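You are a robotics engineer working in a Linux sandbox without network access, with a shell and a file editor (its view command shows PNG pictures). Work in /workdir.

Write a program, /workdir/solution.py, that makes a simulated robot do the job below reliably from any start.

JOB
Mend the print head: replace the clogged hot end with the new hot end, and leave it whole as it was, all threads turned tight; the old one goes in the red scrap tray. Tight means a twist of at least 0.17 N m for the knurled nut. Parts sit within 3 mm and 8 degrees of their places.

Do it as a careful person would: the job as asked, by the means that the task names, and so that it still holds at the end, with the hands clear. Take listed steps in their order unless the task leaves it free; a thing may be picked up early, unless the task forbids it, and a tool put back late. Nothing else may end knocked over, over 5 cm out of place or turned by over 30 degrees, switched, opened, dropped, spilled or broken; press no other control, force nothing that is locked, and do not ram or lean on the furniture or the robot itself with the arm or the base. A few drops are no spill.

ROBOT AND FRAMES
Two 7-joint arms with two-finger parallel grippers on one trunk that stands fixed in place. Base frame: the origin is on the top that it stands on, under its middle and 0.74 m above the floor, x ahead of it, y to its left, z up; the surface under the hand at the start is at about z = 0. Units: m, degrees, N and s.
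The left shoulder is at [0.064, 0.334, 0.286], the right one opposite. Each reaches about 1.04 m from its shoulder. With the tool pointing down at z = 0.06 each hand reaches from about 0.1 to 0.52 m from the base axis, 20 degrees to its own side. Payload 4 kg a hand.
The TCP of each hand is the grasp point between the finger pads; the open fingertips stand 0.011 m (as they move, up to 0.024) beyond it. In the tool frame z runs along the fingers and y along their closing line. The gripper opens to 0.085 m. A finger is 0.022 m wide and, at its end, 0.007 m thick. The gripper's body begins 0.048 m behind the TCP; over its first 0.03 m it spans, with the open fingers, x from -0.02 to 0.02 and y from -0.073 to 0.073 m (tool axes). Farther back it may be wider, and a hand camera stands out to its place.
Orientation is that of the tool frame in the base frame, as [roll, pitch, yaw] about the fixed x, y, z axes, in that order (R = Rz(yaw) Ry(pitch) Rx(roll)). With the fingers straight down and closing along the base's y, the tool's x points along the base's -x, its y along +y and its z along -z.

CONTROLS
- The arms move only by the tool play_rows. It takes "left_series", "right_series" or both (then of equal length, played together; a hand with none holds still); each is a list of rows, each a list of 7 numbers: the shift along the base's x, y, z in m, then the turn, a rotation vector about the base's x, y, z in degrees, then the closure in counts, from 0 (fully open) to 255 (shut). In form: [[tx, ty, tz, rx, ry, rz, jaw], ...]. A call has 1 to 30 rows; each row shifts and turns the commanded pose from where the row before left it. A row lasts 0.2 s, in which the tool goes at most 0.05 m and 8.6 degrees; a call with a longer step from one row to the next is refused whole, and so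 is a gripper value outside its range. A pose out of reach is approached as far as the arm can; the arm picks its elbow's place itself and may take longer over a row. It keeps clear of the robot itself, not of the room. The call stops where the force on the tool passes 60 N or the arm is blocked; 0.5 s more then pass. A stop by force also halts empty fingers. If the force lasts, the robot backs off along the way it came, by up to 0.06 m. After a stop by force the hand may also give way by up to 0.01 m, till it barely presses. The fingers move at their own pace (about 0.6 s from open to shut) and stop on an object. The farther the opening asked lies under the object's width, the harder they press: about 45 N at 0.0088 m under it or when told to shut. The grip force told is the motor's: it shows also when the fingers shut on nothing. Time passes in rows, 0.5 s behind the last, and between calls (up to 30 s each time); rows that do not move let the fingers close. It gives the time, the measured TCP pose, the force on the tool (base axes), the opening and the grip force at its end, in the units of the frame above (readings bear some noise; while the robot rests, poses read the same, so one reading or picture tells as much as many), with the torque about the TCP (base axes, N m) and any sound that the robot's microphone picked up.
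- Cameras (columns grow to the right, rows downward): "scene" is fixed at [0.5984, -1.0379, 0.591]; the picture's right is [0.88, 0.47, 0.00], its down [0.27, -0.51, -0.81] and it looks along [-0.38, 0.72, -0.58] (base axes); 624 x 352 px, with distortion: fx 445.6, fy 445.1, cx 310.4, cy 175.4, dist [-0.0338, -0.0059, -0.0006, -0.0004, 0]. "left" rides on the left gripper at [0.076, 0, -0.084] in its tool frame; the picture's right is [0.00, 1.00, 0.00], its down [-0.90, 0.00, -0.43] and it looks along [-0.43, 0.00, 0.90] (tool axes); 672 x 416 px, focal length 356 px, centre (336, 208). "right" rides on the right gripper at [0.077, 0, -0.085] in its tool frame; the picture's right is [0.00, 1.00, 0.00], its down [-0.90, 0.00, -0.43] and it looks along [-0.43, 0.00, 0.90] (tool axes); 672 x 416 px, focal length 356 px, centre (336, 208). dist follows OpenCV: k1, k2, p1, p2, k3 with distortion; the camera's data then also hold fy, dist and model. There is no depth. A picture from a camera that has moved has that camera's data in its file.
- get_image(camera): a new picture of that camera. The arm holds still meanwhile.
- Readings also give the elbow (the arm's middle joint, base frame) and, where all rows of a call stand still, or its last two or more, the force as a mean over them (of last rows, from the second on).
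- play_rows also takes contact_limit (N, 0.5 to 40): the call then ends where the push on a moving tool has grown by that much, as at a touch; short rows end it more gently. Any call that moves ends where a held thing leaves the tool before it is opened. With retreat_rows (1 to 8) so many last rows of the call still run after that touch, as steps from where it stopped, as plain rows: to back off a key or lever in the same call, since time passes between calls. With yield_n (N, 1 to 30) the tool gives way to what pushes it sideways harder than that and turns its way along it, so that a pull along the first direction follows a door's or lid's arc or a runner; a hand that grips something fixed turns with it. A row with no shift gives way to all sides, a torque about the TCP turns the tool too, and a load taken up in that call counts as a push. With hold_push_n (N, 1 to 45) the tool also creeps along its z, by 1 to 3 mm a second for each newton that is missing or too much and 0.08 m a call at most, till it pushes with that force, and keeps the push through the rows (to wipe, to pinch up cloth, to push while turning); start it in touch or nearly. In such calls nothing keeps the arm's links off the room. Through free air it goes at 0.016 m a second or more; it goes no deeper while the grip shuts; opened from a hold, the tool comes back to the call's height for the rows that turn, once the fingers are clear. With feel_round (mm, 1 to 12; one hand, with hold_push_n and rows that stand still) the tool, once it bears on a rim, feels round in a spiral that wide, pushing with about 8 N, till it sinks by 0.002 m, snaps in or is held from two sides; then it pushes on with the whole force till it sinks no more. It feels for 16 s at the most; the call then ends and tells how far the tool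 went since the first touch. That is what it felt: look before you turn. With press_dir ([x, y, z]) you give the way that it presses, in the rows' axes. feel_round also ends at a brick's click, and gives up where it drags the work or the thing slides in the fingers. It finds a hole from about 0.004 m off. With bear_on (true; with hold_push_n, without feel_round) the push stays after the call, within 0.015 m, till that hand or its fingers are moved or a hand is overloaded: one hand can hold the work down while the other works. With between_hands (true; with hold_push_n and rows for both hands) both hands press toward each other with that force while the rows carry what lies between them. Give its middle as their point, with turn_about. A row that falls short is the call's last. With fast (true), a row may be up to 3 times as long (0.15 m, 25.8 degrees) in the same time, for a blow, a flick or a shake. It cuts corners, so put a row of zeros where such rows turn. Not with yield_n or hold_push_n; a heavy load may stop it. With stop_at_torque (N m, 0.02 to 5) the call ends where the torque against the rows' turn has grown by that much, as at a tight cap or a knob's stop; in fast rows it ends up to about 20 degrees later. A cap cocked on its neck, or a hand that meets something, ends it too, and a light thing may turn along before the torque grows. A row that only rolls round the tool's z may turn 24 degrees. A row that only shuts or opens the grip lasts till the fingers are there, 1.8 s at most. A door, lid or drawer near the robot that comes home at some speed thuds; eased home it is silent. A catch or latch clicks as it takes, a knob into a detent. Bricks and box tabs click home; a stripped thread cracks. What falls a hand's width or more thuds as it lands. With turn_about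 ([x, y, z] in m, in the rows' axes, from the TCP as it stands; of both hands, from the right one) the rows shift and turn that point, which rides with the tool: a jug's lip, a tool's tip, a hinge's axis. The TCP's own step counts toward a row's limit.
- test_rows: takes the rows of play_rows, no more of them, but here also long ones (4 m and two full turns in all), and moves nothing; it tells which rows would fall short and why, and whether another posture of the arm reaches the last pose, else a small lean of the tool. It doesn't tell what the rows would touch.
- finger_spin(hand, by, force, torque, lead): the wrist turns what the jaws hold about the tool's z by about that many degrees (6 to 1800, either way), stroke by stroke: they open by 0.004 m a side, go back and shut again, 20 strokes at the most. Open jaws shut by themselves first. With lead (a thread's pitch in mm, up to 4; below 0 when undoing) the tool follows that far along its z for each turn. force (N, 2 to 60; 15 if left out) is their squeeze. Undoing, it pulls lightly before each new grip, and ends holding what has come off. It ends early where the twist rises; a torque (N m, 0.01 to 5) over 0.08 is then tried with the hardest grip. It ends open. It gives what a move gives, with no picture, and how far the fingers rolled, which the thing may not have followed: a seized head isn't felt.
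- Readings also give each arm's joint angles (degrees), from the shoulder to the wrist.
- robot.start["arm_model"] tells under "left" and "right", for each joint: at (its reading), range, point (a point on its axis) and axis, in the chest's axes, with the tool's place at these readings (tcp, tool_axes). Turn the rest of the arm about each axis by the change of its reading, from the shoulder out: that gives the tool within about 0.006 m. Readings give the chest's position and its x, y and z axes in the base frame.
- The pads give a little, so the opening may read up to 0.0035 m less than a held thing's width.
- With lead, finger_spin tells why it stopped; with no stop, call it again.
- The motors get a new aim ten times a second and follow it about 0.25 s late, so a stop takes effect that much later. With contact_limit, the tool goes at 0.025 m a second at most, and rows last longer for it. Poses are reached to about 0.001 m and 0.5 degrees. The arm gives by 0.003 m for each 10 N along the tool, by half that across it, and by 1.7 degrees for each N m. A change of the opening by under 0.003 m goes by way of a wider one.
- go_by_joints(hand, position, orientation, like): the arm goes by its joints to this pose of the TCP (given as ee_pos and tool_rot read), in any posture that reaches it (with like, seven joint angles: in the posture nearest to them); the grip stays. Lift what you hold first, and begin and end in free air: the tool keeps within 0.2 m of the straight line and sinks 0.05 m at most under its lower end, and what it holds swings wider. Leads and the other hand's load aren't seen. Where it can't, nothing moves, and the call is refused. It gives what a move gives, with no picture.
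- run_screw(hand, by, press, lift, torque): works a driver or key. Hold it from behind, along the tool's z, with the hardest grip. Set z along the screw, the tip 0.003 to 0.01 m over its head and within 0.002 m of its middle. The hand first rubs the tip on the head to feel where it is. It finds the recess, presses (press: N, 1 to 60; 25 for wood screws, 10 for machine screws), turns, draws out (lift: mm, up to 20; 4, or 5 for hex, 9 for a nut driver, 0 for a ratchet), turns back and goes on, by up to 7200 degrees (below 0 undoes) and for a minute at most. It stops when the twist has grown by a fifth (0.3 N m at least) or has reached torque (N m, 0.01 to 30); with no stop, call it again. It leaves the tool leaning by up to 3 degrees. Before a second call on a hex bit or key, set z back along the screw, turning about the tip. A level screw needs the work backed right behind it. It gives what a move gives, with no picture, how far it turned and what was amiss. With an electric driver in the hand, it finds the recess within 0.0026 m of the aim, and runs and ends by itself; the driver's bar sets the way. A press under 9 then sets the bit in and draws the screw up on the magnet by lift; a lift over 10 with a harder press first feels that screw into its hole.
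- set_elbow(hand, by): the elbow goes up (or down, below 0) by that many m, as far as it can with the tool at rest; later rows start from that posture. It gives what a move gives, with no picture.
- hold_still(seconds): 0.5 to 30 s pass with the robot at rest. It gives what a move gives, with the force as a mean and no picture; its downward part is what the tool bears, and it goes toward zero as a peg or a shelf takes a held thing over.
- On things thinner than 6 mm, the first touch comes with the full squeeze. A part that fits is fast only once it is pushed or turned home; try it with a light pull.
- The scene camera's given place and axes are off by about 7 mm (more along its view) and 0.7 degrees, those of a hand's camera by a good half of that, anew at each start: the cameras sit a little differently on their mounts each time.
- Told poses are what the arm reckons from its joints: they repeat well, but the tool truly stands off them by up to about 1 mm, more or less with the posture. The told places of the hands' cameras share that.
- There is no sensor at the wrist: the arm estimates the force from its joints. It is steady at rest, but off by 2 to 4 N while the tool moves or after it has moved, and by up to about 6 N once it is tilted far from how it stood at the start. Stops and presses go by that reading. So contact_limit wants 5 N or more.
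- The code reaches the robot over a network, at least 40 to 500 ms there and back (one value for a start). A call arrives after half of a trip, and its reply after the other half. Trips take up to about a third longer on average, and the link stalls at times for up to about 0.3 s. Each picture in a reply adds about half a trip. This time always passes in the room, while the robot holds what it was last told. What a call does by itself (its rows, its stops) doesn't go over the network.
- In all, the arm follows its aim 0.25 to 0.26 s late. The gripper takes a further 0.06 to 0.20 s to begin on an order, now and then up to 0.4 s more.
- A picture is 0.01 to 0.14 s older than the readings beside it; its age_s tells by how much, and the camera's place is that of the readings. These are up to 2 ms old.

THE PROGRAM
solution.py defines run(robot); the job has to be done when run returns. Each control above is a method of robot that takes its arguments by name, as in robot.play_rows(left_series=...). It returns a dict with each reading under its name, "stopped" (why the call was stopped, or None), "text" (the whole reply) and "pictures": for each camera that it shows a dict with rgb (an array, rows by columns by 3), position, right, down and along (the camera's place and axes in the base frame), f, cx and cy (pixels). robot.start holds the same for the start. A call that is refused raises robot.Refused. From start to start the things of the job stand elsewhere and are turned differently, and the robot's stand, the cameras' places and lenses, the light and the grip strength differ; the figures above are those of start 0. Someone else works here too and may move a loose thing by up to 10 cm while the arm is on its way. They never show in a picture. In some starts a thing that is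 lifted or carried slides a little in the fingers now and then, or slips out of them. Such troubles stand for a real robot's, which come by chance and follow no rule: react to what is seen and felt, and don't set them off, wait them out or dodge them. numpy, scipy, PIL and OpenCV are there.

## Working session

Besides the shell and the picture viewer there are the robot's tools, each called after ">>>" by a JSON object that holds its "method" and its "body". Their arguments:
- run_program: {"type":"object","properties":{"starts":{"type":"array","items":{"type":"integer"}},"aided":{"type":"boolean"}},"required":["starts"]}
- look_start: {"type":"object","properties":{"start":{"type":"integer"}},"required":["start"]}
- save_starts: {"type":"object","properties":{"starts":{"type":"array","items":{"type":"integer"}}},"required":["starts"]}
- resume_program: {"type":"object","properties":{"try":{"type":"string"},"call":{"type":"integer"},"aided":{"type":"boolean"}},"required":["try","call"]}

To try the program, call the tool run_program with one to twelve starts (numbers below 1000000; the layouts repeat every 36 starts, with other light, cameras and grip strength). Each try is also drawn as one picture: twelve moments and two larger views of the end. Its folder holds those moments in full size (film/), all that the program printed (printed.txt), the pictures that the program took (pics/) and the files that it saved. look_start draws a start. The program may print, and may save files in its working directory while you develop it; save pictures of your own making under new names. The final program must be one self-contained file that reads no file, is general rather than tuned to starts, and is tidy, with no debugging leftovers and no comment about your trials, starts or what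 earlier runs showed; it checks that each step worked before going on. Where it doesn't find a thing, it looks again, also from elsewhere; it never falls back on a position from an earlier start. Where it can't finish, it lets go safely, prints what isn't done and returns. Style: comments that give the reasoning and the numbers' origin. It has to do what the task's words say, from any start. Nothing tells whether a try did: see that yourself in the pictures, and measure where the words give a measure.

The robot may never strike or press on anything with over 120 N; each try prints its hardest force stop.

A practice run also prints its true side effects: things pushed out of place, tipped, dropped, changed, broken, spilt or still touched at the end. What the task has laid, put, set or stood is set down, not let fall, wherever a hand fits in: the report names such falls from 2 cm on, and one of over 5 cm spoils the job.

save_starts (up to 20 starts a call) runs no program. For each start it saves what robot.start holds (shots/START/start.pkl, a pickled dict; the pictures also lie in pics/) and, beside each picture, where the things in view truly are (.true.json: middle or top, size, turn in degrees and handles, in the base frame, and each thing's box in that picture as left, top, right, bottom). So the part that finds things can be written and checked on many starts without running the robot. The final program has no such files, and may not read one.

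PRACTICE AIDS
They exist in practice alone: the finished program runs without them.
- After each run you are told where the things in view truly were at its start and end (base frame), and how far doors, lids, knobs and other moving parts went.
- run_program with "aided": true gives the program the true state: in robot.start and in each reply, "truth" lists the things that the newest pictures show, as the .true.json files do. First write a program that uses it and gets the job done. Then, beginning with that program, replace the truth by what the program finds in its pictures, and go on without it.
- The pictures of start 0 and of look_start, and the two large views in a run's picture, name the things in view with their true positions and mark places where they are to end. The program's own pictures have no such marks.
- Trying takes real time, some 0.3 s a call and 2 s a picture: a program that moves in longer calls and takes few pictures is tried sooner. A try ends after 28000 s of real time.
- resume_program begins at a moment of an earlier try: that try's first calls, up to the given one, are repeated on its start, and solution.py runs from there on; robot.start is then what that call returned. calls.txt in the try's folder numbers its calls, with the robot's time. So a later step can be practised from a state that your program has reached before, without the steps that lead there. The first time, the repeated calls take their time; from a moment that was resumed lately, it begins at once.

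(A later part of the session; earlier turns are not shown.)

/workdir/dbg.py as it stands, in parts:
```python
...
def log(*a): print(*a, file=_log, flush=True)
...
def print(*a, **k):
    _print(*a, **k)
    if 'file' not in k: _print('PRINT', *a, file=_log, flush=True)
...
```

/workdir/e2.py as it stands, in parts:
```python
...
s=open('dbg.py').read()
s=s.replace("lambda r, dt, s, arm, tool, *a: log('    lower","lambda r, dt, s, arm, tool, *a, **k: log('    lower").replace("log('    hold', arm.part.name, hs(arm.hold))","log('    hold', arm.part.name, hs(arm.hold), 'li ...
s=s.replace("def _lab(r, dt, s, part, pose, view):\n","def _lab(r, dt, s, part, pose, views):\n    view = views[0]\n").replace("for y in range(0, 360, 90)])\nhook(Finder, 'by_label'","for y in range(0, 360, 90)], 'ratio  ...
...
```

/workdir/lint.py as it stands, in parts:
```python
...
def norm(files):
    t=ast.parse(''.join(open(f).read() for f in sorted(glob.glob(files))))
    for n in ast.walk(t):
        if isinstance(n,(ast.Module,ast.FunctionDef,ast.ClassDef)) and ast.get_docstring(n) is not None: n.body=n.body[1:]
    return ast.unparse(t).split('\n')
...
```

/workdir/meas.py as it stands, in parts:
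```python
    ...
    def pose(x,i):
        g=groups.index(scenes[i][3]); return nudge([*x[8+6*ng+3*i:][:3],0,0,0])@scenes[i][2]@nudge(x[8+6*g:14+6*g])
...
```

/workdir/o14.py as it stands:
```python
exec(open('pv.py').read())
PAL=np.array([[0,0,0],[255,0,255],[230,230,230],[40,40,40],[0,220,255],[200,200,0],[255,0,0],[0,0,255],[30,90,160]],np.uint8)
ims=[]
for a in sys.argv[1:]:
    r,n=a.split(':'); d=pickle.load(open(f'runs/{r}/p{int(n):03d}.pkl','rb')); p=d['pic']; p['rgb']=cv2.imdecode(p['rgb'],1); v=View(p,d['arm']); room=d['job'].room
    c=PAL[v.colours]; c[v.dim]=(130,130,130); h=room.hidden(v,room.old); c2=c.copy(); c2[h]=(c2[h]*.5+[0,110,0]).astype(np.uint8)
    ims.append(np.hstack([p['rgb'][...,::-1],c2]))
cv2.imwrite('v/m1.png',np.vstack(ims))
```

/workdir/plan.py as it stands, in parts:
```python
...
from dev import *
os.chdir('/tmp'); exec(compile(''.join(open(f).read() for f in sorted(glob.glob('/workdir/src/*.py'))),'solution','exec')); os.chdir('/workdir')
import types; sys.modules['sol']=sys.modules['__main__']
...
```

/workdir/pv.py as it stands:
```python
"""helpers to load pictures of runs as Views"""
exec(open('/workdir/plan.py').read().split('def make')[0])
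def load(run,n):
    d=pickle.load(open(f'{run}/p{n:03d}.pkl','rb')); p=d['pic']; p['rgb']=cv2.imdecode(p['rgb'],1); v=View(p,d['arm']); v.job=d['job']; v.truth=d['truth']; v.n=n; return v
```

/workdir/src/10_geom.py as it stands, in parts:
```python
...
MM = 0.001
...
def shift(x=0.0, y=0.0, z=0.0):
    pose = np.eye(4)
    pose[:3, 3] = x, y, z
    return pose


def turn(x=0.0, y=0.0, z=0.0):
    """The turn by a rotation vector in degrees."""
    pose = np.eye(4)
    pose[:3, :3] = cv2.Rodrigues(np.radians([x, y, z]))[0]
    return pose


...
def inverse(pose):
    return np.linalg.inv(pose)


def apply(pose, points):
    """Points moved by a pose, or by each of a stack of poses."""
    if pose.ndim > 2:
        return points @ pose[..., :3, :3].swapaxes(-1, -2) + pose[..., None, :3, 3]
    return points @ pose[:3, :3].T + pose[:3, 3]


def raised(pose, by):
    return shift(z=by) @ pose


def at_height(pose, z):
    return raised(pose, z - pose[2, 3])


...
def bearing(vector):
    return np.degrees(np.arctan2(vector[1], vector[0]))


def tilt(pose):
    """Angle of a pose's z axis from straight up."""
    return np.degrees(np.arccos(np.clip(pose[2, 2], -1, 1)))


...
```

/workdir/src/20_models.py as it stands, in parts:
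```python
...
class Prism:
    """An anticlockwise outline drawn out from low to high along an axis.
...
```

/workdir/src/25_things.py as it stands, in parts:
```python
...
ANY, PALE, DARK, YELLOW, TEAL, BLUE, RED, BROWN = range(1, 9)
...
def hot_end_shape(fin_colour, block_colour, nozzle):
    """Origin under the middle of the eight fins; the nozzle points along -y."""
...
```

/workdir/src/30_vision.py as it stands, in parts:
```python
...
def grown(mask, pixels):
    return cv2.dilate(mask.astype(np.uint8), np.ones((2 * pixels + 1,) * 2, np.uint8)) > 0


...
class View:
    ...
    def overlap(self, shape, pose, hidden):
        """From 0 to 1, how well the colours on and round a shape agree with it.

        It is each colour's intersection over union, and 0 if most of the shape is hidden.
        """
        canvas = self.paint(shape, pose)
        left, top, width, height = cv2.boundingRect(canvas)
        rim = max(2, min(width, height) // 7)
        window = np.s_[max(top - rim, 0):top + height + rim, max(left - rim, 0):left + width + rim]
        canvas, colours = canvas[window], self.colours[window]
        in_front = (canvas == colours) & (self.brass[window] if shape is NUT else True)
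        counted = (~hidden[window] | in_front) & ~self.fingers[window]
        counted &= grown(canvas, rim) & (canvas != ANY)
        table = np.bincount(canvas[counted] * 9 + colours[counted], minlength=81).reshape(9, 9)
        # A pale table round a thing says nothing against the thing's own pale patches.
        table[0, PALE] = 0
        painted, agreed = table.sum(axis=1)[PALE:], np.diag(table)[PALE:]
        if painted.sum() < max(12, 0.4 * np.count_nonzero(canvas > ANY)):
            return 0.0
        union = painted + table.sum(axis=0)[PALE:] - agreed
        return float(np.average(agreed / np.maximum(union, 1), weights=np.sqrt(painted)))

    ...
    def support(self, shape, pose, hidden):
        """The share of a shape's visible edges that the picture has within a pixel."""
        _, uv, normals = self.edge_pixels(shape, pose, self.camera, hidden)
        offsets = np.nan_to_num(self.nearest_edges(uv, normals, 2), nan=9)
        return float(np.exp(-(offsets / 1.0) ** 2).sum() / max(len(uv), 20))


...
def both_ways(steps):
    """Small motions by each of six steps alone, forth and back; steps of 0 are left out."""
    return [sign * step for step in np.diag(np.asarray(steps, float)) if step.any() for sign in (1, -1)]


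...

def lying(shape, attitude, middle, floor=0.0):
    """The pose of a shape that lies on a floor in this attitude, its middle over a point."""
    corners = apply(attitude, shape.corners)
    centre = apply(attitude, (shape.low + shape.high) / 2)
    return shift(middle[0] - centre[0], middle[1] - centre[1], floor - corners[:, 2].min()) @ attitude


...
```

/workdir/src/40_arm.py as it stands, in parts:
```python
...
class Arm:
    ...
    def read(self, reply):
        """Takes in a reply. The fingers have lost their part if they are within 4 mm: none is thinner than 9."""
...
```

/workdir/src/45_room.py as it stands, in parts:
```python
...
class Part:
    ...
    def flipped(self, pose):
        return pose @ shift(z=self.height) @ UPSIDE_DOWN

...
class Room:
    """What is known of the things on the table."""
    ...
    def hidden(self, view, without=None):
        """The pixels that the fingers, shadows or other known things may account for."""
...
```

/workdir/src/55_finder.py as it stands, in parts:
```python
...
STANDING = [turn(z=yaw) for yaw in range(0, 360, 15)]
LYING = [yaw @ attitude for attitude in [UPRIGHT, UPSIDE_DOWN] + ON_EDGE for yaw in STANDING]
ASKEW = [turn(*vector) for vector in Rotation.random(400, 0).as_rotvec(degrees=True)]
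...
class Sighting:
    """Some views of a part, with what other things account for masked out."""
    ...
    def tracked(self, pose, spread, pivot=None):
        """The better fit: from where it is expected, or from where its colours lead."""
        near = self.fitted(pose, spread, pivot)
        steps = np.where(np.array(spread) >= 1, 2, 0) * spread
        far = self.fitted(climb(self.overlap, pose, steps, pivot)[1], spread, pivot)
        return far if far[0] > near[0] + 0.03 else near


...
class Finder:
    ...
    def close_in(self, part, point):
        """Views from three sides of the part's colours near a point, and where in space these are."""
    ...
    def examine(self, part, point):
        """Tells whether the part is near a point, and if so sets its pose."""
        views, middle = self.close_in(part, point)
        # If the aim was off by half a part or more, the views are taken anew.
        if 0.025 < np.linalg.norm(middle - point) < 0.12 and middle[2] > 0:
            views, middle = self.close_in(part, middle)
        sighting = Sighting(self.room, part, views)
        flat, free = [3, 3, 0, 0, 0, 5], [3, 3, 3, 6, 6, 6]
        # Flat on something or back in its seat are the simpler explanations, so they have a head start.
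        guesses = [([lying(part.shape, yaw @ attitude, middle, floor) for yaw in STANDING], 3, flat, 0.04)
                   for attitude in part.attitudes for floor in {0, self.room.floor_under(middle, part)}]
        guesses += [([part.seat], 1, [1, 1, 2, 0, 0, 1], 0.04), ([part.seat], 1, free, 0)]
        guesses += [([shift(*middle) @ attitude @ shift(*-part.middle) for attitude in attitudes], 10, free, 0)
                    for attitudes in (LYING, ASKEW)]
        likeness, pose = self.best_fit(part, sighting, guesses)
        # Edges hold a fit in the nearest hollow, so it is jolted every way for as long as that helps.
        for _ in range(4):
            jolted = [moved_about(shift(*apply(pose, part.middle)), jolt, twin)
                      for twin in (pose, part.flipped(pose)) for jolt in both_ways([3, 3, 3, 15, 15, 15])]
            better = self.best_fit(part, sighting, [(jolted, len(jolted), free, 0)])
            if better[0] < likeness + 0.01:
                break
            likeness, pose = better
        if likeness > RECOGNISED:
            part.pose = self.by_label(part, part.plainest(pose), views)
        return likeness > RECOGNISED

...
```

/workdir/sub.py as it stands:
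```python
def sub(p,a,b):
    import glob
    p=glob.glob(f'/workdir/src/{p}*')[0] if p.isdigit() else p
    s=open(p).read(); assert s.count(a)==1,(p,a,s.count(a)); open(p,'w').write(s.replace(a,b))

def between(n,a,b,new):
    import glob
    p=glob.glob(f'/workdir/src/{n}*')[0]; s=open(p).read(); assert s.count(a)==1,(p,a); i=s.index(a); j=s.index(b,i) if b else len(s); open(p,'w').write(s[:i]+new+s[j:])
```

View /workdir/v/m1.png

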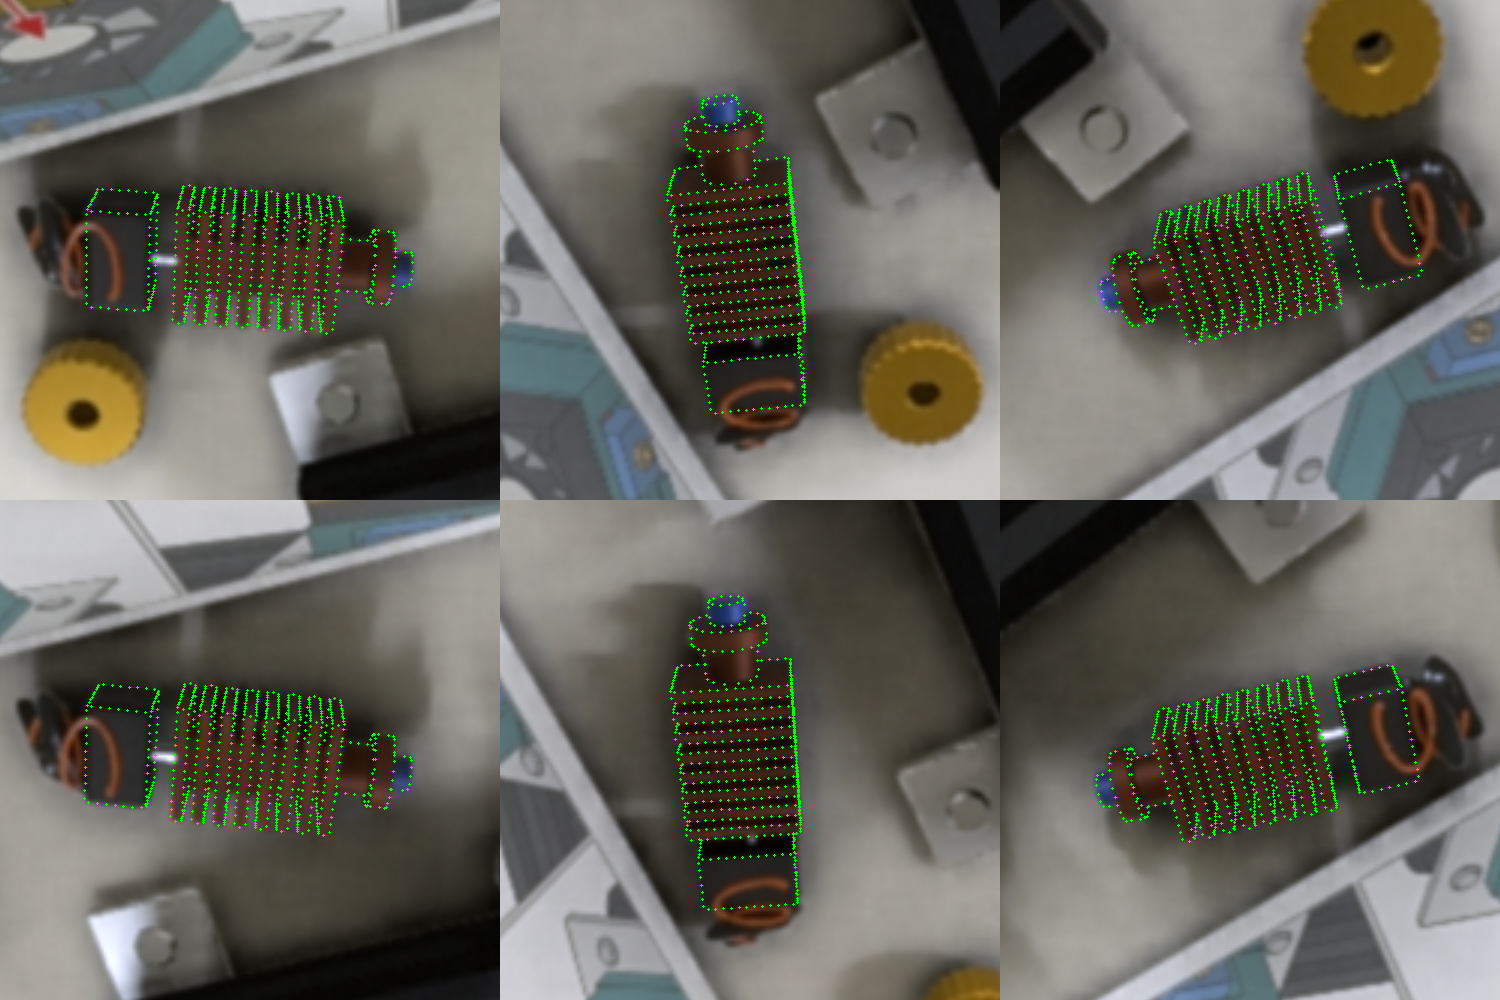

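```bash
cd /workdir && cat > o16.py <<'EOF'
exec(open('pv.py').read())
r='runs/032_start393'
for n,c,yaw,pt in ((36,(.212,-.143),-156,(.21,-.152,.011)),(82,(.239,-.170),-157,(.24,-.182,.011))):
    vs=[load(r,n-i) for i in (2,1,0)]; job=vs[-1].job; p=job.room.old; s=Sighting(job.room,p,vs); T=shift(*c)@turn(z=yaw)@shift(y=.0078)
    it=itertools.cycle(vs); job.mover.look_at=lambda *a:next(it)
    _,m=job.finder.close_in(p,np.array(pt)); print('middle in part',apply(inverse(T),m)*1000)
    for nm,poses in (('box',[lying(p.shape,y,m) for y in STANDING]),('fins',[at_height(shift(*m)@y,0) for y in STANDING])):
      print(nm,[round(s.overlap(q),2).item() for q in poses])
      for q in sorted(poses,key=s.overlap)[-3:]:
        l,P=s.tracked(q,[3,3,0,0,0,5],shift(*apply(q,p.middle))); print('  ',round(bearing(q[:,0])),'->',round(l,2),round(s.overlap(P),2),(inverse(T)@P)[:3,3].round(4)*1000,round(bearing(P[:,0])))
EOF
python3 o16.py; grep -A40 "slipped out" runs/032_start370/log.txt | grep -v "elbow" | cut -c1-200 | head -30
```

```text
middle in part [ 0.62893788  3.62384054 12.2684618 ]
box [0.39, 0.36, 0.33, 0.33, 0.37, 0.39, 0.42, 0.5, 0.51, 0.46, 0.43, 0.43, 0.46, 0.38, 0.36, 0.41, 0.39, 0.35, 0.33, 0.39, 0.43, 0.47, 0.46, 0.44]
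   -45 -> 0.36 0.59 [-2.2  6.8  0. ] -22
   105 -> 0.3 0.5 [ 8.7  2.7 -0. ] 107
   120 -> 0.28 0.5 [ 8.9  4.4 -0. ] 121
fins [0.52, 0.47, 0.4, 0.41, 0.41, 0.4, 0.43, 0.51, 0.52, 0.49, 0.51, 0.53, 0.58, 0.51, 0.5, 0.55, 0.48, 0.41, 0.33, 0.34, 0.39, 0.49, 0.53, 0.55]
   -135 -> 0.42 0.54 [0.3 3.6 0. ] -136
   -15 -> 0.37 0.54 [ 1.2  3.3 -0. ] -16
   180 -> 0.41 0.58 [-0.   3.7 -0. ] 179
middle in part [ 0.76059212  4.1307959  11.94653024]
box [0.37, 0.36, 0.35, 0.35, 0.37, 0.42, 0.52, 0.58, 0.61, 0.5, 0.4, 0.37, 0.38, 0.37, 0.35, 0.36, 0.35, 0.38, 0.49, 0.59, 0.57, 0.52, 0.46, 0.42]
   105 -> 0.27 0.59 [ 8.6  3.6 -0. ] 106
   -75 -> 0.32 0.64 [4.4 1.2 0. ] -67
   120 -> 0.33 0.65 [4.5 1.2 0. ] 113
fins [0.5, 0.46, 0.42, 0.44, 0.44, 0.43, 0.51, 0.59, 0.6, 0.57, 0.51, 0.48, 0.51, 0.49, 0.48, 0.44, 0.41, 0.43, 0.51, 0.61, 0.6, 0.54, 0.54, 0.52]
   -60 -> 0.31 0.65 [ 4.5  1.3 -0. ] -66
   120 -> 0.24 0.6 [ 1.2  3.9 -0. ] 119
   -75 -> 0.31 0.63 [ 1.3  4.2 -0. ] -72
PRINT Trouble: the clogged hot end slipped out of the left hand.
    examine p33 clogged hot end False 0.46 [354, -265, 11]  TRUE [363, -286, 12] y-149.0 t0 cpu 25.4
    examine p39 clogged hot end False 0.35 [269, -193, 11]  TRUE [363, -286, 12] y-149.0 t0 cpu 24.3
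    examine p45 clogged hot end True 0.61 [375, -307, 13] y31 t2 TRUE [363, -286, 12] y-149.0 t0 cpu 30.4
    no grip clogged hot end [370.4, -300.2, 5.0] y30.7 t1.7
      tracked p46 like 0.64 (ov 0.78 sup 0.54) moved [-0.1  0.2 -0. ] 0.5 deg
    check clogged hot end [370.3, -300.1, 5.0] y30.2 t1.7 | seat [92.1, 61.9, -30.3] y75.2 t1.7
    DRAG clogged hot end [370.3, -300.1, 5.0] y30.2 t1.7 [0.   0.04]
    shut #335 0.0 32.4
      #338 t1020 play_rows stopped in row 25 (right hand): touch [0.3693, -0.3048, 0.0447] w 0.0 F [1.5, -0.1, 0.8] T [-0.02, 0.28, 0.16]
    lower short 6.3 off [ 0.6 -0. ]
      OFF after play #340 right [-1.   2.1 -2.2] 0.3 deg 5 [12.9, 27.8, 12.8, 126.1, -26.5, 34.6, -38.3] [-0.5, -0.2, 0.3]
PRINT Trouble: the clogged hot end lay where no hand could take it.
```

```bash
cd /workdir && nproc && cat > reg0.py <<'EOF'
"""lists logged examine calls whose part truly was near, one or two for each true pose"""
import glob,re,os,json,collections,numpy as np
cases=[]
for f in sorted(glob.glob('runs/0*/log.txt')):
    r=os.path.dirname(f); seen=collections.Counter()
    for m in re.finditer(r'examine p(\d+) (.*) (True|False) (\S+) (\[[^\]]*\]).*TRUE (\[[^\]]*\]) y(\S+) t(\S+) cpu',open(f).read()):
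        n=int(m[1]); pt,c=np.array(eval(m[5])),np.array(eval(m[6])); key=(m[2],m[6])
        if os.path.exists(f'{r}/p{n:03d}.pkl') and np.linalg.norm(pt-c)<45 and c[2]>0 and seen[key]<1:
            seen[key]+=1; cases.append(dict(run=r,n=n,name=m[2],ok=m[3],like=m[4],pt=pt.tolist(),c=c.tolist(),yaw=m[7],tilt=m[8]))
json.dump(cases,open('v/cases.json','w'))
print(collections.Counter(c['name'] for c in cases),collections.Counter(c['run'][5:8] for c in cases))
EOF
python3 reg0.py; python3 - <<'EOF'
import pickle,os
os.chdir('/workdir'); exec(open('pv.py').read())
v=load('runs/032_start370',45); T=v.truth; T=T['things'] if isinstance(T,dict) else T
print([t for t in T if 'clogged' in t['name']])
EOF
python3 o14.py 032_start370:43 032_start370:44 032_start370:45
```

```text
2
Counter({'second nut': 40, 'first nut': 36, 'fan guard': 17, 'new hot end': 17, 'fan': 16, 'clogged hot end': 13, 'clamp': 12}) Counter({'025': 75, '029': 29, '030': 15, '026': 10, '032': 10, '021': 6, '023': 6})
[{'name': 'clogged hot end', 'centre': [0.363, -0.286, 0.012], 'size': [0.022, 0.076, 0.016], 'yaw': -149.0, 'tilt': 0, 'foot_top_z': [0.004, 0.02]}]
```

View /workdir/v/m1.png

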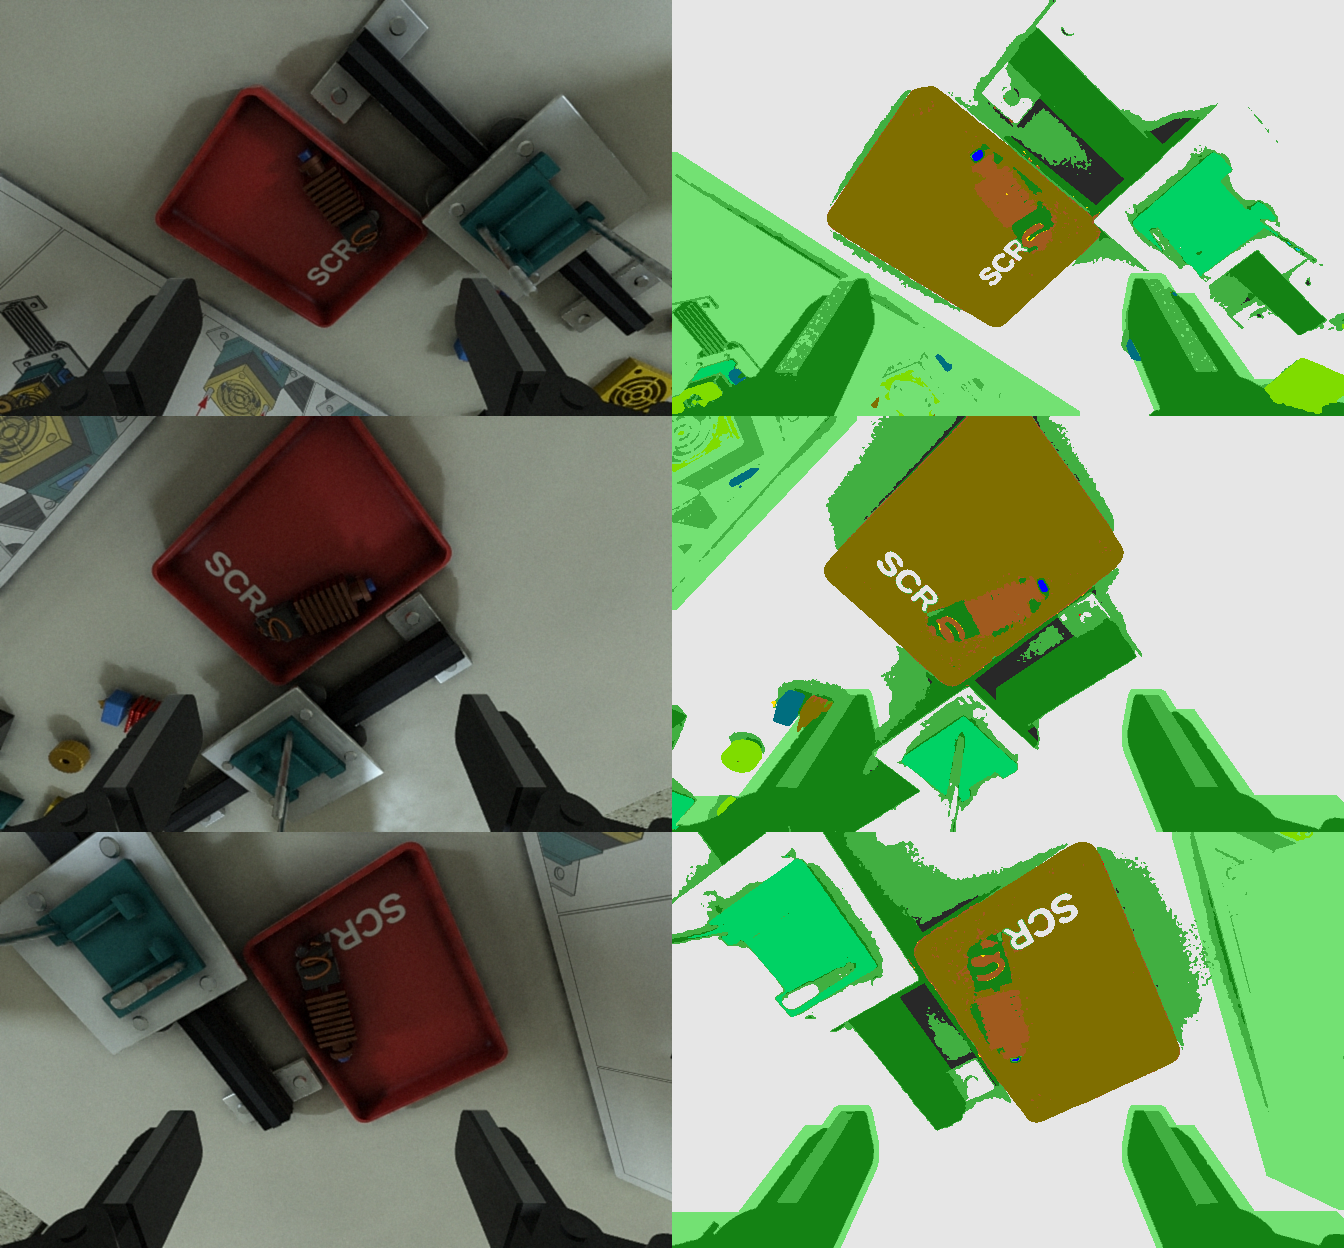

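```bash
cd /workdir && python3 - <<'EOF'
from sub import sub
sub('30', '''        counted = (~hidden[window] | in_front) & ~self.fingers[window]
        counted &= grown(canvas, rim) & (canvas != ANY)
        table = np.bincount(canvas[counted] * 9 + colours[counted], minlength=81).reshape(9, 9)
''', '''        # Shadows and the red tray lie under a thing rather than over it, so they count as the table does.
        ground = (self.dim[window] | hidden[window] & (colours == RED)) & ~in_front
        counted = (~hidden[window] | in_front | ground) & ~self.fingers[window]
        counted &= grown(canvas, rim) & (canvas != ANY)
        table = np.bincount((canvas * 9 + np.where(ground, PALE, colours))[counted], minlength=81).reshape(9, 9)
''')
sub('30', '''def lying(shape, attitude, middle, floor=0.0):
    """The pose of a shape that lies on a floor in this attitude, its middle over a point."""
    corners = apply(attitude, shape.corners)
    centre = apply(attitude, (shape.low + shape.high) / 2)
    return shift(middle[0] - centre[0], middle[1] - centre[1], floor - corners[:, 2].min()) @ attitude
''', '''def grounded(shape, pose, floor):
    """A pose raised or lowered until the shape rests on a floor."""
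    return raised(pose, floor - apply(pose, shape.corners)[:, 2].min())


def lying(shape, attitude, middle, floor=0.0):
    """The pose of a shape that lies on a floor in this attitude, its middle over a point."""
    centre = apply(attitude, (shape.low + shape.high) / 2)
    return grounded(shape, shift(middle[0] - centre[0], middle[1] - centre[1]) @ attitude, floor)
''')
sub('55', '''        """Tells whether the part is near a point, and if so sets its pose."""
''', '''        """Tells whether the part is near a point, and if so sets its pose."""
        def centred(attitudes):
            return shift(*middle) @ attitudes @ shift(*-part.middle)

''')
sub('55', '''        guesses = [([lying(part.shape, yaw @ attitude, middle, floor) for yaw in STANDING], 3, flat, 0.04)
''', '''        guesses = [([grounded(part.shape, pose, floor) for pose in centred(STANDING @ attitude)], 4, flat, 0.04)
''')
sub('55', '''        guesses += [([shift(*middle) @ attitude @ shift(*-part.middle) for attitude in attitudes], 10, free, 0)
                    for attitudes in (LYING, ASKEW)]
''', '''        guesses += [(centred(attitudes), 10, free, 0) for attitudes in (LYING, ASKEW)]
''')
sub('/workdir/plan.py', "glob.glob('/workdir/src/*.py')", "glob.glob('/workdir/'+os.environ.get('SRC','src')+'/*.py')")
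EOF
cat > reg1.py <<'EOF'
"""replays the logged examine calls: reg1.py out.json [name filter]"""
exec(open('pv.py').read())
import json
names={'first nut':0,'second nut':1,'fan guard':2,'fan':3,'clamp':4,'clogged hot end':5,'new hot end':6}
CEN={'clogged hot end':[0,-.0078,.008],'new hot end':[0,-.0044,.008]}
out={}
for c in sorted(json.load(open('v/cases.json')),key=lambda c:-names[c['name']]):
    if len(sys.argv)>2 and sys.argv[2] not in c['name']: continue
    try:
        vs=[load(c['run'],c['n']-i) for i in (2,1,0)]; job=vs[-1].job; k=names[c['name']]; p=job.room.parts[k]; fresh=Room(job.arms)
        for q,f in zip(job.room.parts+[job.room],fresh.parts+[fresh]): q.__dict__.update({a:x for a,x in f.__dict__.items() if a not in q.__dict__})
        it=itertools.cycle(vs); job.mover.look_at=lambda *a:next(it); job.finder.by_label=lambda p,pose,v:pose
        RECOGNISED=0; t0=time.time(); job.finder.examine(p,np.array(c['pt'])*MM); s=Sighting(job.room,p,vs); ov,su=s.overlap(p.pose),s.support(p.pose)
        err=np.linalg.norm(apply(p.pose,np.array(CEN.get(p.name,p.middle)))*1000-c['c'])
        out['%s:%d'%(c['run'][5:],c['n'])]=dict(name=p.name,err=round(err,1),like=round(2*ov*su/(ov+su),2),tilt=round(tilt(p.pose)),ttilt=c['tilt'],cpu=round(time.time()-t0))
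    except Exception as e: print(c,repr(e))
    json.dump(out,open(sys.argv[1],'w'))
EOF
cat > reg2.py <<'EOF'
import json,sys,numpy as np
a,b=(json.load(open(f)) for f in sys.argv[1:3]); ks=[k for k in a if k in b]
def ok(e): return e['err']<3.5 and e['like']>0.48
print(len(ks),'ok',sum(ok(a[k]) for k in ks),sum(ok(b[k]) for k in ks))
for n in sorted({a[k]['name'] for k in ks}):
    kk=[k for k in ks if a[k]['name']==n and ok(a[k]) and ok(b[k])]
    print(' ',n,len(kk),*['min %.2f med %.2f cpu %.0f |'%(min(x[k]['like'] for k in kk),np.median([x[k]['like'] for k in kk]),np.median([x[k]['cpu'] for k in kk])) for x in (a,b)])
for k in ks:
    if not(ok(a[k]) and ok(b[k])): print(k,a[k]['name'],'true tilt',a[k]['ttilt'],*['| err %.1f like %.2f t%d'%(x[k]['err'],x[k]['like'],x[k]['tilt']) for x in (a,b)])
EOF
export OMP_NUM_THREADS=1 OPENBLAS_NUM_THREADS=1
(SRC=src_bak6 nohup python3 reg1.py v/regA.json > /tmp/ra 2>&1 &) ; (nohup python3 reg1.py v/regB.json > /tmp/rb 2>&1 &) ; sleep 560; cat /tmp/ra /tmp/rb | cut -c1-300 | head; python3 reg2.py v/regA.json v/regB.json
```

```text
36 ok 33 35
  clamp 8 min 0.77 med 0.84 cpu 10 | min 0.76 med 0.81 cpu 9 |
  clogged hot end 8 min 0.66 med 0.71 cpu 16 | min 0.63 med 0.69 cpu 18 |
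  new hot end 17 min 0.77 med 0.81 cpu 14 | min 0.76 med 0.80 cpu 15 |
032_start370:33 clogged hot end true tilt 0 | err 20.7 like 0.42 t90 | err 1.2 like 0.68 t2
032_start393:33 clogged hot end true tilt 0 | err 31.3 like 0.42 t90 | err 0.6 like 0.65 t1
032_start393:79 clogged hot end true tilt 0 | err 31.4 like 0.44 t90 | err 31.4 like 0.44 t90
```

```bash
cd /workdir && export OMP_NUM_THREADS=1 OPENBLAS_NUM_THREADS=1 && sed -i 's/((36,(.212,-.143),-156,(.21,-.152,.011)),/((79,(.239,-.170),-157,(.232,-.142,.011)),/; s/(.box.,\[lying(p.shape,y,m) for y in STANDING\]),//; s/for y in STANDING\])):/for y in STANDING]),):/' o16.py && python3 o16.py && python3 o14.py 032_start393:77 032_start393:78 032_start393:79
```

```text
middle in part [ 0.73036323  4.17944925 12.39161193]
fins [0.48, 0.44, 0.41, 0.4, 0.39, 0.38, 0.41, 0.45, 0.47, 0.44, 0.4, 0.42, 0.46, 0.44, 0.44, 0.39, 0.34, 0.36, 0.41, 0.48, 0.49, 0.45, 0.45, 0.47]
   -75 -> 0.28 0.49 [ 1.4  4.1 -0. ] -73
   0 -> 0.38 0.48 [0.5 4.5 0. ] 1
   -60 -> 0.27 0.5 [ 4.7  1.1 -0. ] -66
middle in part [ 0.76059212  4.1307959  11.94653024]
fins [0.48, 0.45, 0.4, 0.4, 0.39, 0.38, 0.41, 0.45, 0.46, 0.44, 0.41, 0.42, 0.45, 0.45, 0.45, 0.39, 0.34, 0.36, 0.41, 0.48, 0.49, 0.46, 0.46, 0.47]
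   -75 -> 0.29 0.49 [ 1.3  4.2 -0. ] -72
   0 -> 0.36 0.48 [ 0.9  4.1 -0. ] 2
   -60 -> 0.3 0.5 [4.4 1.2 0. ] -67
```

View /workdir/v/m1.png

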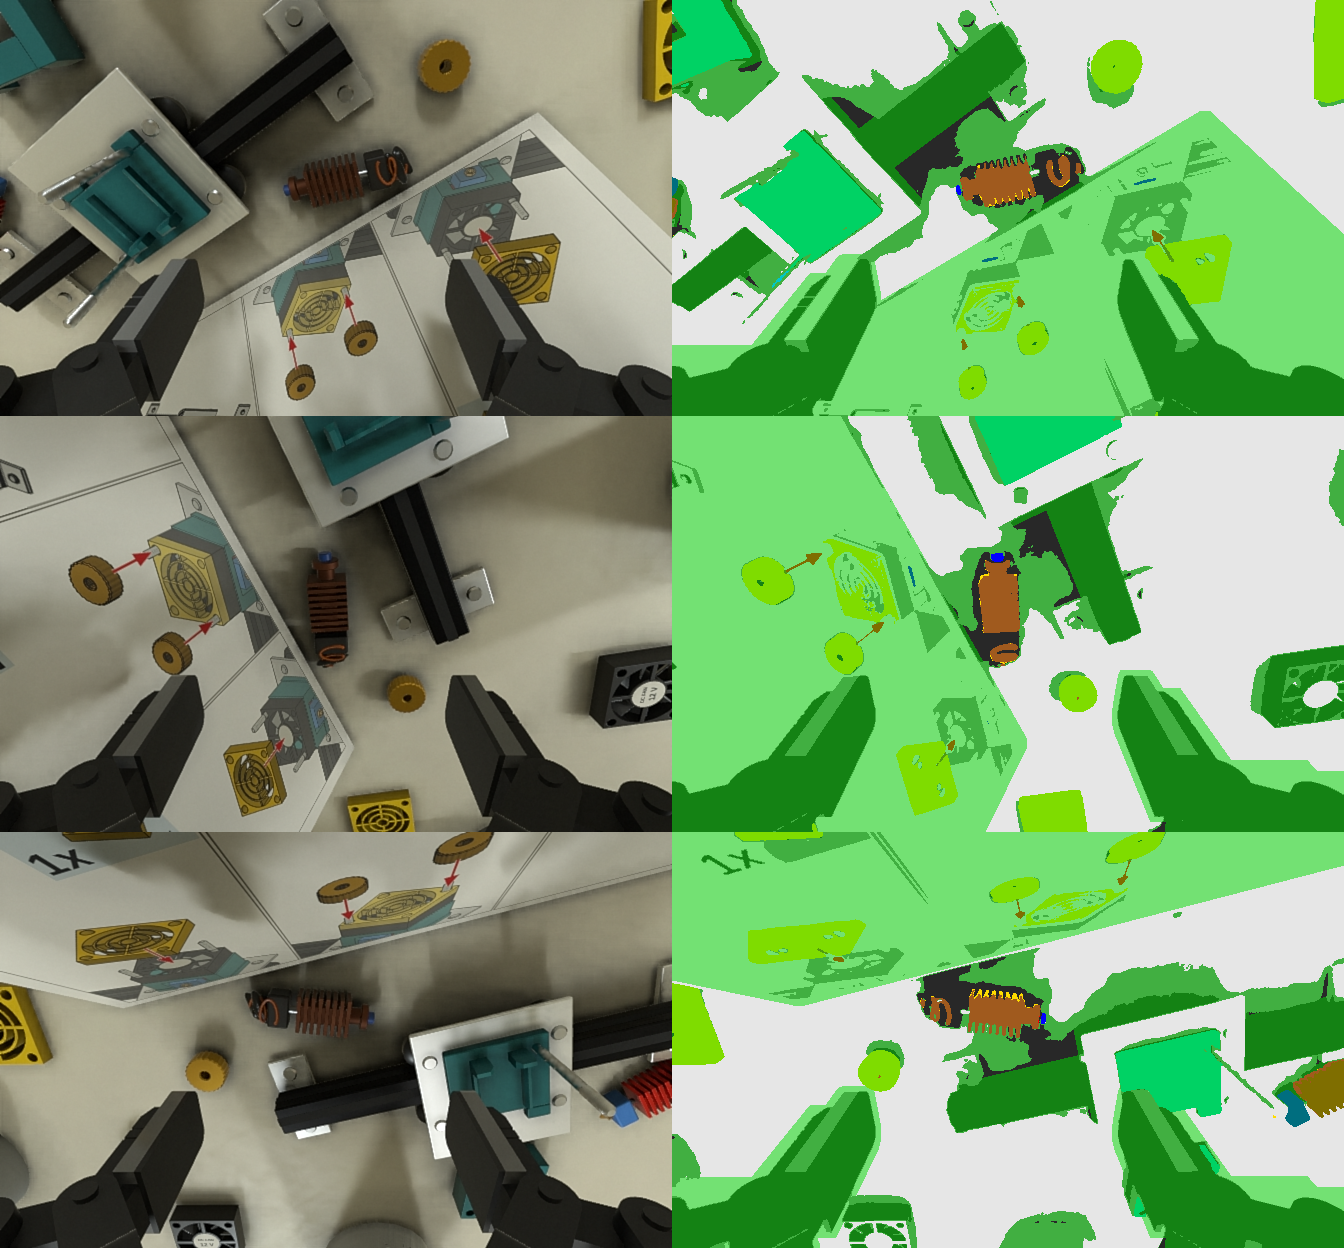

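```bash
cd /workdir && export OMP_NUM_THREADS=1 OPENBLAS_NUM_THREADS=1 && python3 - <<'EOF'
from sub import sub
sub('25', '''OLD_HOT_END = hot_end_shape(BROWN, DARK, Prism(DARK, circle''', '''# The old one's block and nozzle are burnt black, but so is a deep shadow: only their edges are judged.
OLD_HOT_END = hot_end_shape(BROWN, ANY, Prism(ANY, circle''')
EOF
python3 o16.py; python3 reg1.py v/regC.json clogged; python3 reg2.py v/regB.json v/regC.json
```

```text
middle in part [ 0.73036323  4.17944925 12.39161193]
fins [0.56, 0.55, 0.56, 0.55, 0.5, 0.45, 0.4, 0.38, 0.39, 0.4, 0.44, 0.46, 0.5, 0.54, 0.57, 0.51, 0.46, 0.44, 0.4, 0.38, 0.4, 0.42, 0.46, 0.51]
   0 -> 0.47 0.58 [ 0.8  6.7 -0. ] 11
   30 -> 0.63 0.59 [ 0.7  0.9 -0. ] 23
   -150 -> 0.79 0.8 [ 0.7  0.9 -0. ] -157
middle in part [ 0.76059212  4.1307959  11.94653024]
fins [0.55, 0.56, 0.56, 0.54, 0.5, 0.44, 0.4, 0.38, 0.4, 0.41, 0.44, 0.47, 0.5, 0.55, 0.57, 0.51, 0.46, 0.44, 0.4, 0.39, 0.41, 0.43, 0.47, 0.52]
   15 -> 0.48 0.56 [ 0.4  4.  -0. ] 17
   30 -> 0.63 0.59 [ 0.4  1.  -0. ] 23
   -150 -> 0.79 0.8 [ 0.5  1.  -0. ] -157
{'run': 'runs/021_start38', 'n': 29, 'name': 'clogged hot end', 'ok': 'True', 'like': '0.70', 'pt': [176, -126, 8], 'c': [176, -126, 8], 'yaw': '-2.0', 'tilt': '0'} AttributeError("'NoneType' object has no attribute 'ndim'")
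{'run': 'runs/021_start39', 'n': 27, 'name': 'clogged hot end', 'ok': 'True', 'like': '0.65', 'pt': [289, -162, 10], 'c': [289, -163, 11], 'yaw': '-102.0', 'tilt': '90'} AttributeError("'NoneType' object has no attribute 'ndim'")
11 ok 10 10
  clogged hot end 9 min 0.63 med 0.68 cpu 18 | min 0.67 med 0.78 cpu 24 |
025_start14:50 clogged hot end true tilt 76 | err 1.4 like 0.81 t76 | err 18.8 like 0.70 t76
032_start393:79 clogged hot end true tilt 0 | err 31.4 like 0.44 t90 | err 1.1 like 0.79 t0
```

```bash
cd /workdir && export OMP_NUM_THREADS=1 OPENBLAS_NUM_THREADS=1 && python3 - <<'EOF'
from sub import sub
sub('55', '''        # Edges hold a fit in the nearest hollow, so it is jolted every way for as long as that helps.
''', '''        # Edges hold a fit in the nearest hollow, so it is jolted every way, and turned end over end,
        # for as long as that helps.
''')
sub('55', '''                      for twin in (pose, part.flipped(pose)) for jolt in both_ways([3, 3, 3, 15, 15, 15])]
''', '''                      for twin in (pose, part.flipped(pose) @ turn(z=180))
                      for jolt in [np.zeros(6)] + both_ways([3, 3, 3, 15, 15, 15])]
''')
EOF
python3 reg1.py v/regC.json clogged >/dev/null; python3 reg2.py v/regB.json v/regC.json;  python3 reg2.py v/regA.json v/regB.json
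```

```text
11 ok 10 11
  clogged hot end 10 min 0.63 med 0.69 cpu 18 | min 0.67 med 0.78 cpu 28 |
032_start393:79 clogged hot end true tilt 0 | err 31.4 like 0.44 t90 | err 1.1 like 0.79 t0
71 ok 66 68
  clamp 12 min 0.77 med 0.85 cpu 10 | min 0.76 med 0.82 cpu 9 |
  clogged hot end 8 min 0.66 med 0.71 cpu 16 | min 0.63 med 0.69 cpu 18 |
  fan 14 min 0.76 med 0.83 cpu 14 | min 0.76 med 0.83 cpu 19 |
  fan guard 15 min 0.78 med 0.88 cpu 14 | min 0.78 med 0.88 cpu 16 |
  new hot end 17 min 0.77 med 0.81 cpu 14 | min 0.76 med 0.80 cpu 15 |
032_start370:33 clogged hot end true tilt 0 | err 20.7 like 0.42 t90 | err 1.2 like 0.68 t2
032_start393:33 clogged hot end true tilt 0 | err 31.3 like 0.42 t90 | err 0.6 like 0.65 t1
032_start393:79 clogged hot end true tilt 0 | err 31.4 like 0.44 t90 | err 31.4 like 0.44 t90
025_start3:52 fan true tilt 152 | err 13.1 like 0.43 t71 | err 11.3 like 0.51 t88
025_start3:195 fan true tilt 152 | err 9.6 like 0.47 t62 | err 10.8 like 0.49 t64
```

```bash
cd /workdir && sed -n 144,171p runs/031_start393/calls.txt | tr '\n' ';'; cat > solution.py <<'EOF'
def run(robot):
    s = robot.start
    print(s['left_ee_pos'], s['left_tool_rot'], s['left_force'], s['left_grip_width'], s['stopped'])
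    for _ in range(6):
        s = robot.play_rows(left_series=[[0, 0, 0.002, 0, 0, 0, 255], [0] * 6 + [255], [0] * 6 + [255]])
        print(s['left_ee_pos'], s['left_force'], s['left_grip_width'], s['stopped'])
EOF
```

```text
144 646.1 s get_image;145 646.6 s test_rows;146 649.2 s play_rows;147 650.5 s hold_still;148 651.6 s play_rows;149 653.0 s hold_still;150 653.9 s play_rows;151 655.2 s hold_still;152 656.3 s play_rows;153 657.6 s hold_still;154 660.0 s play_rows;155 661.4 s hold_still;156 662.4 s play_rows;157 663.7 s hold_still;158 664.7 s play_rows;159 666.0 s hold_still;160 667.0 s play_rows;161 668.3 s hold_still;162 670.4 s play_rows;163 672.2 s play_rows;164 673.9 s play_rows;165 675.9 s play_rows;166 676.8 s test_rows;167 679.0 s play_rows;168 680.4 s play_rows;169 681.7 s hold_still;170 682.0 s get_image;171 682.5 s test_rows;
```

>>> {"method": "resume_program", "body": {"try": "031_start393", "call": 162}}

```text
start 393: the program ran to its end; ended at 679 s after 6 calls; force stops 0; side effects: ph guard is still touched; picture: runs/033_start393/film.png
truly, at the start (base frame, m): hot end middle [0.299, -0.389, 0.008], turned -113.0 degrees; hot end clamp middle [0.262, -0.279, 0.047], turned -45.0 degrees; head fan middle [0.262, -0.279, 0.065], turned -45.0 degrees; fan guard middle [0.262, -0.279, 0.077], turned -45.0 degrees; knurled nut middle [0.29, -0.279, 0.089], turned -45.0 degrees; knurled nut middle [0.233, -0.279, 0.089], turned -45.0 degrees; clogged hot end middle [0.256, -0.284, 0.044], turned -45.0 degrees; red scrap tray top [0.495, -0.512, 0.004], turned -45.0 degrees; print head leaflet middle [0.401, -0.16, 0.133], turned -46.0 degrees; scrap tray middle [0.495, -0.512, 0.011], turned -45.0 degrees
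truly, at the end (base frame, m): hot end middle [0.299, -0.389, 0.008], turned -113.0 degrees; hot end clamp middle [0.262, -0.279, 0.047], turned -45.0 degrees; head fan middle [0.262, -0.279, 0.066], turned -45.0 degrees; fan guard middle [0.2, -0.146, 0.026], turned -66.0 degrees; knurled nut middle [0.172, -0.135, 0.007], turned -19.0 degrees; knurled nut middle [0.082, -0.117, 0.007], turned -127.0 degrees; clogged hot end middle [0.256, -0.284, 0.044], turned -45.0 degrees; red scrap tray top [0.495, -0.512, 0.004], turned -45.0 degrees; print head leaflet middle [0.401, -0.16, 0.133], turned -46.0 degrees
[0.2062, -0.1487, 0.0337] [165.0, -17.0, -151.5] [-0.6, 0.4, 0.9] 0.05 None
[0.2062, -0.149, 0.0357] [-1.4, 0.4, 0.3] 0.05 None
[0.2063, -0.149, 0.0379] [-1.2, 0.8, -0.3] 0.05 None
[0.2063, -0.1489, 0.0399] [-1.5, 0.3, -0.4] 0.05 None
[0.2061, -0.149, 0.0416] [-1.7, 0.2, -0.5] 0.05 None
[0.2062, -0.149, 0.0437] [-1.5, 0.7, -0.2] 0.05 None
[0.2062, -0.1489, 0.0457] [-1.4, 0.6, 0.3] 0.05 None
```

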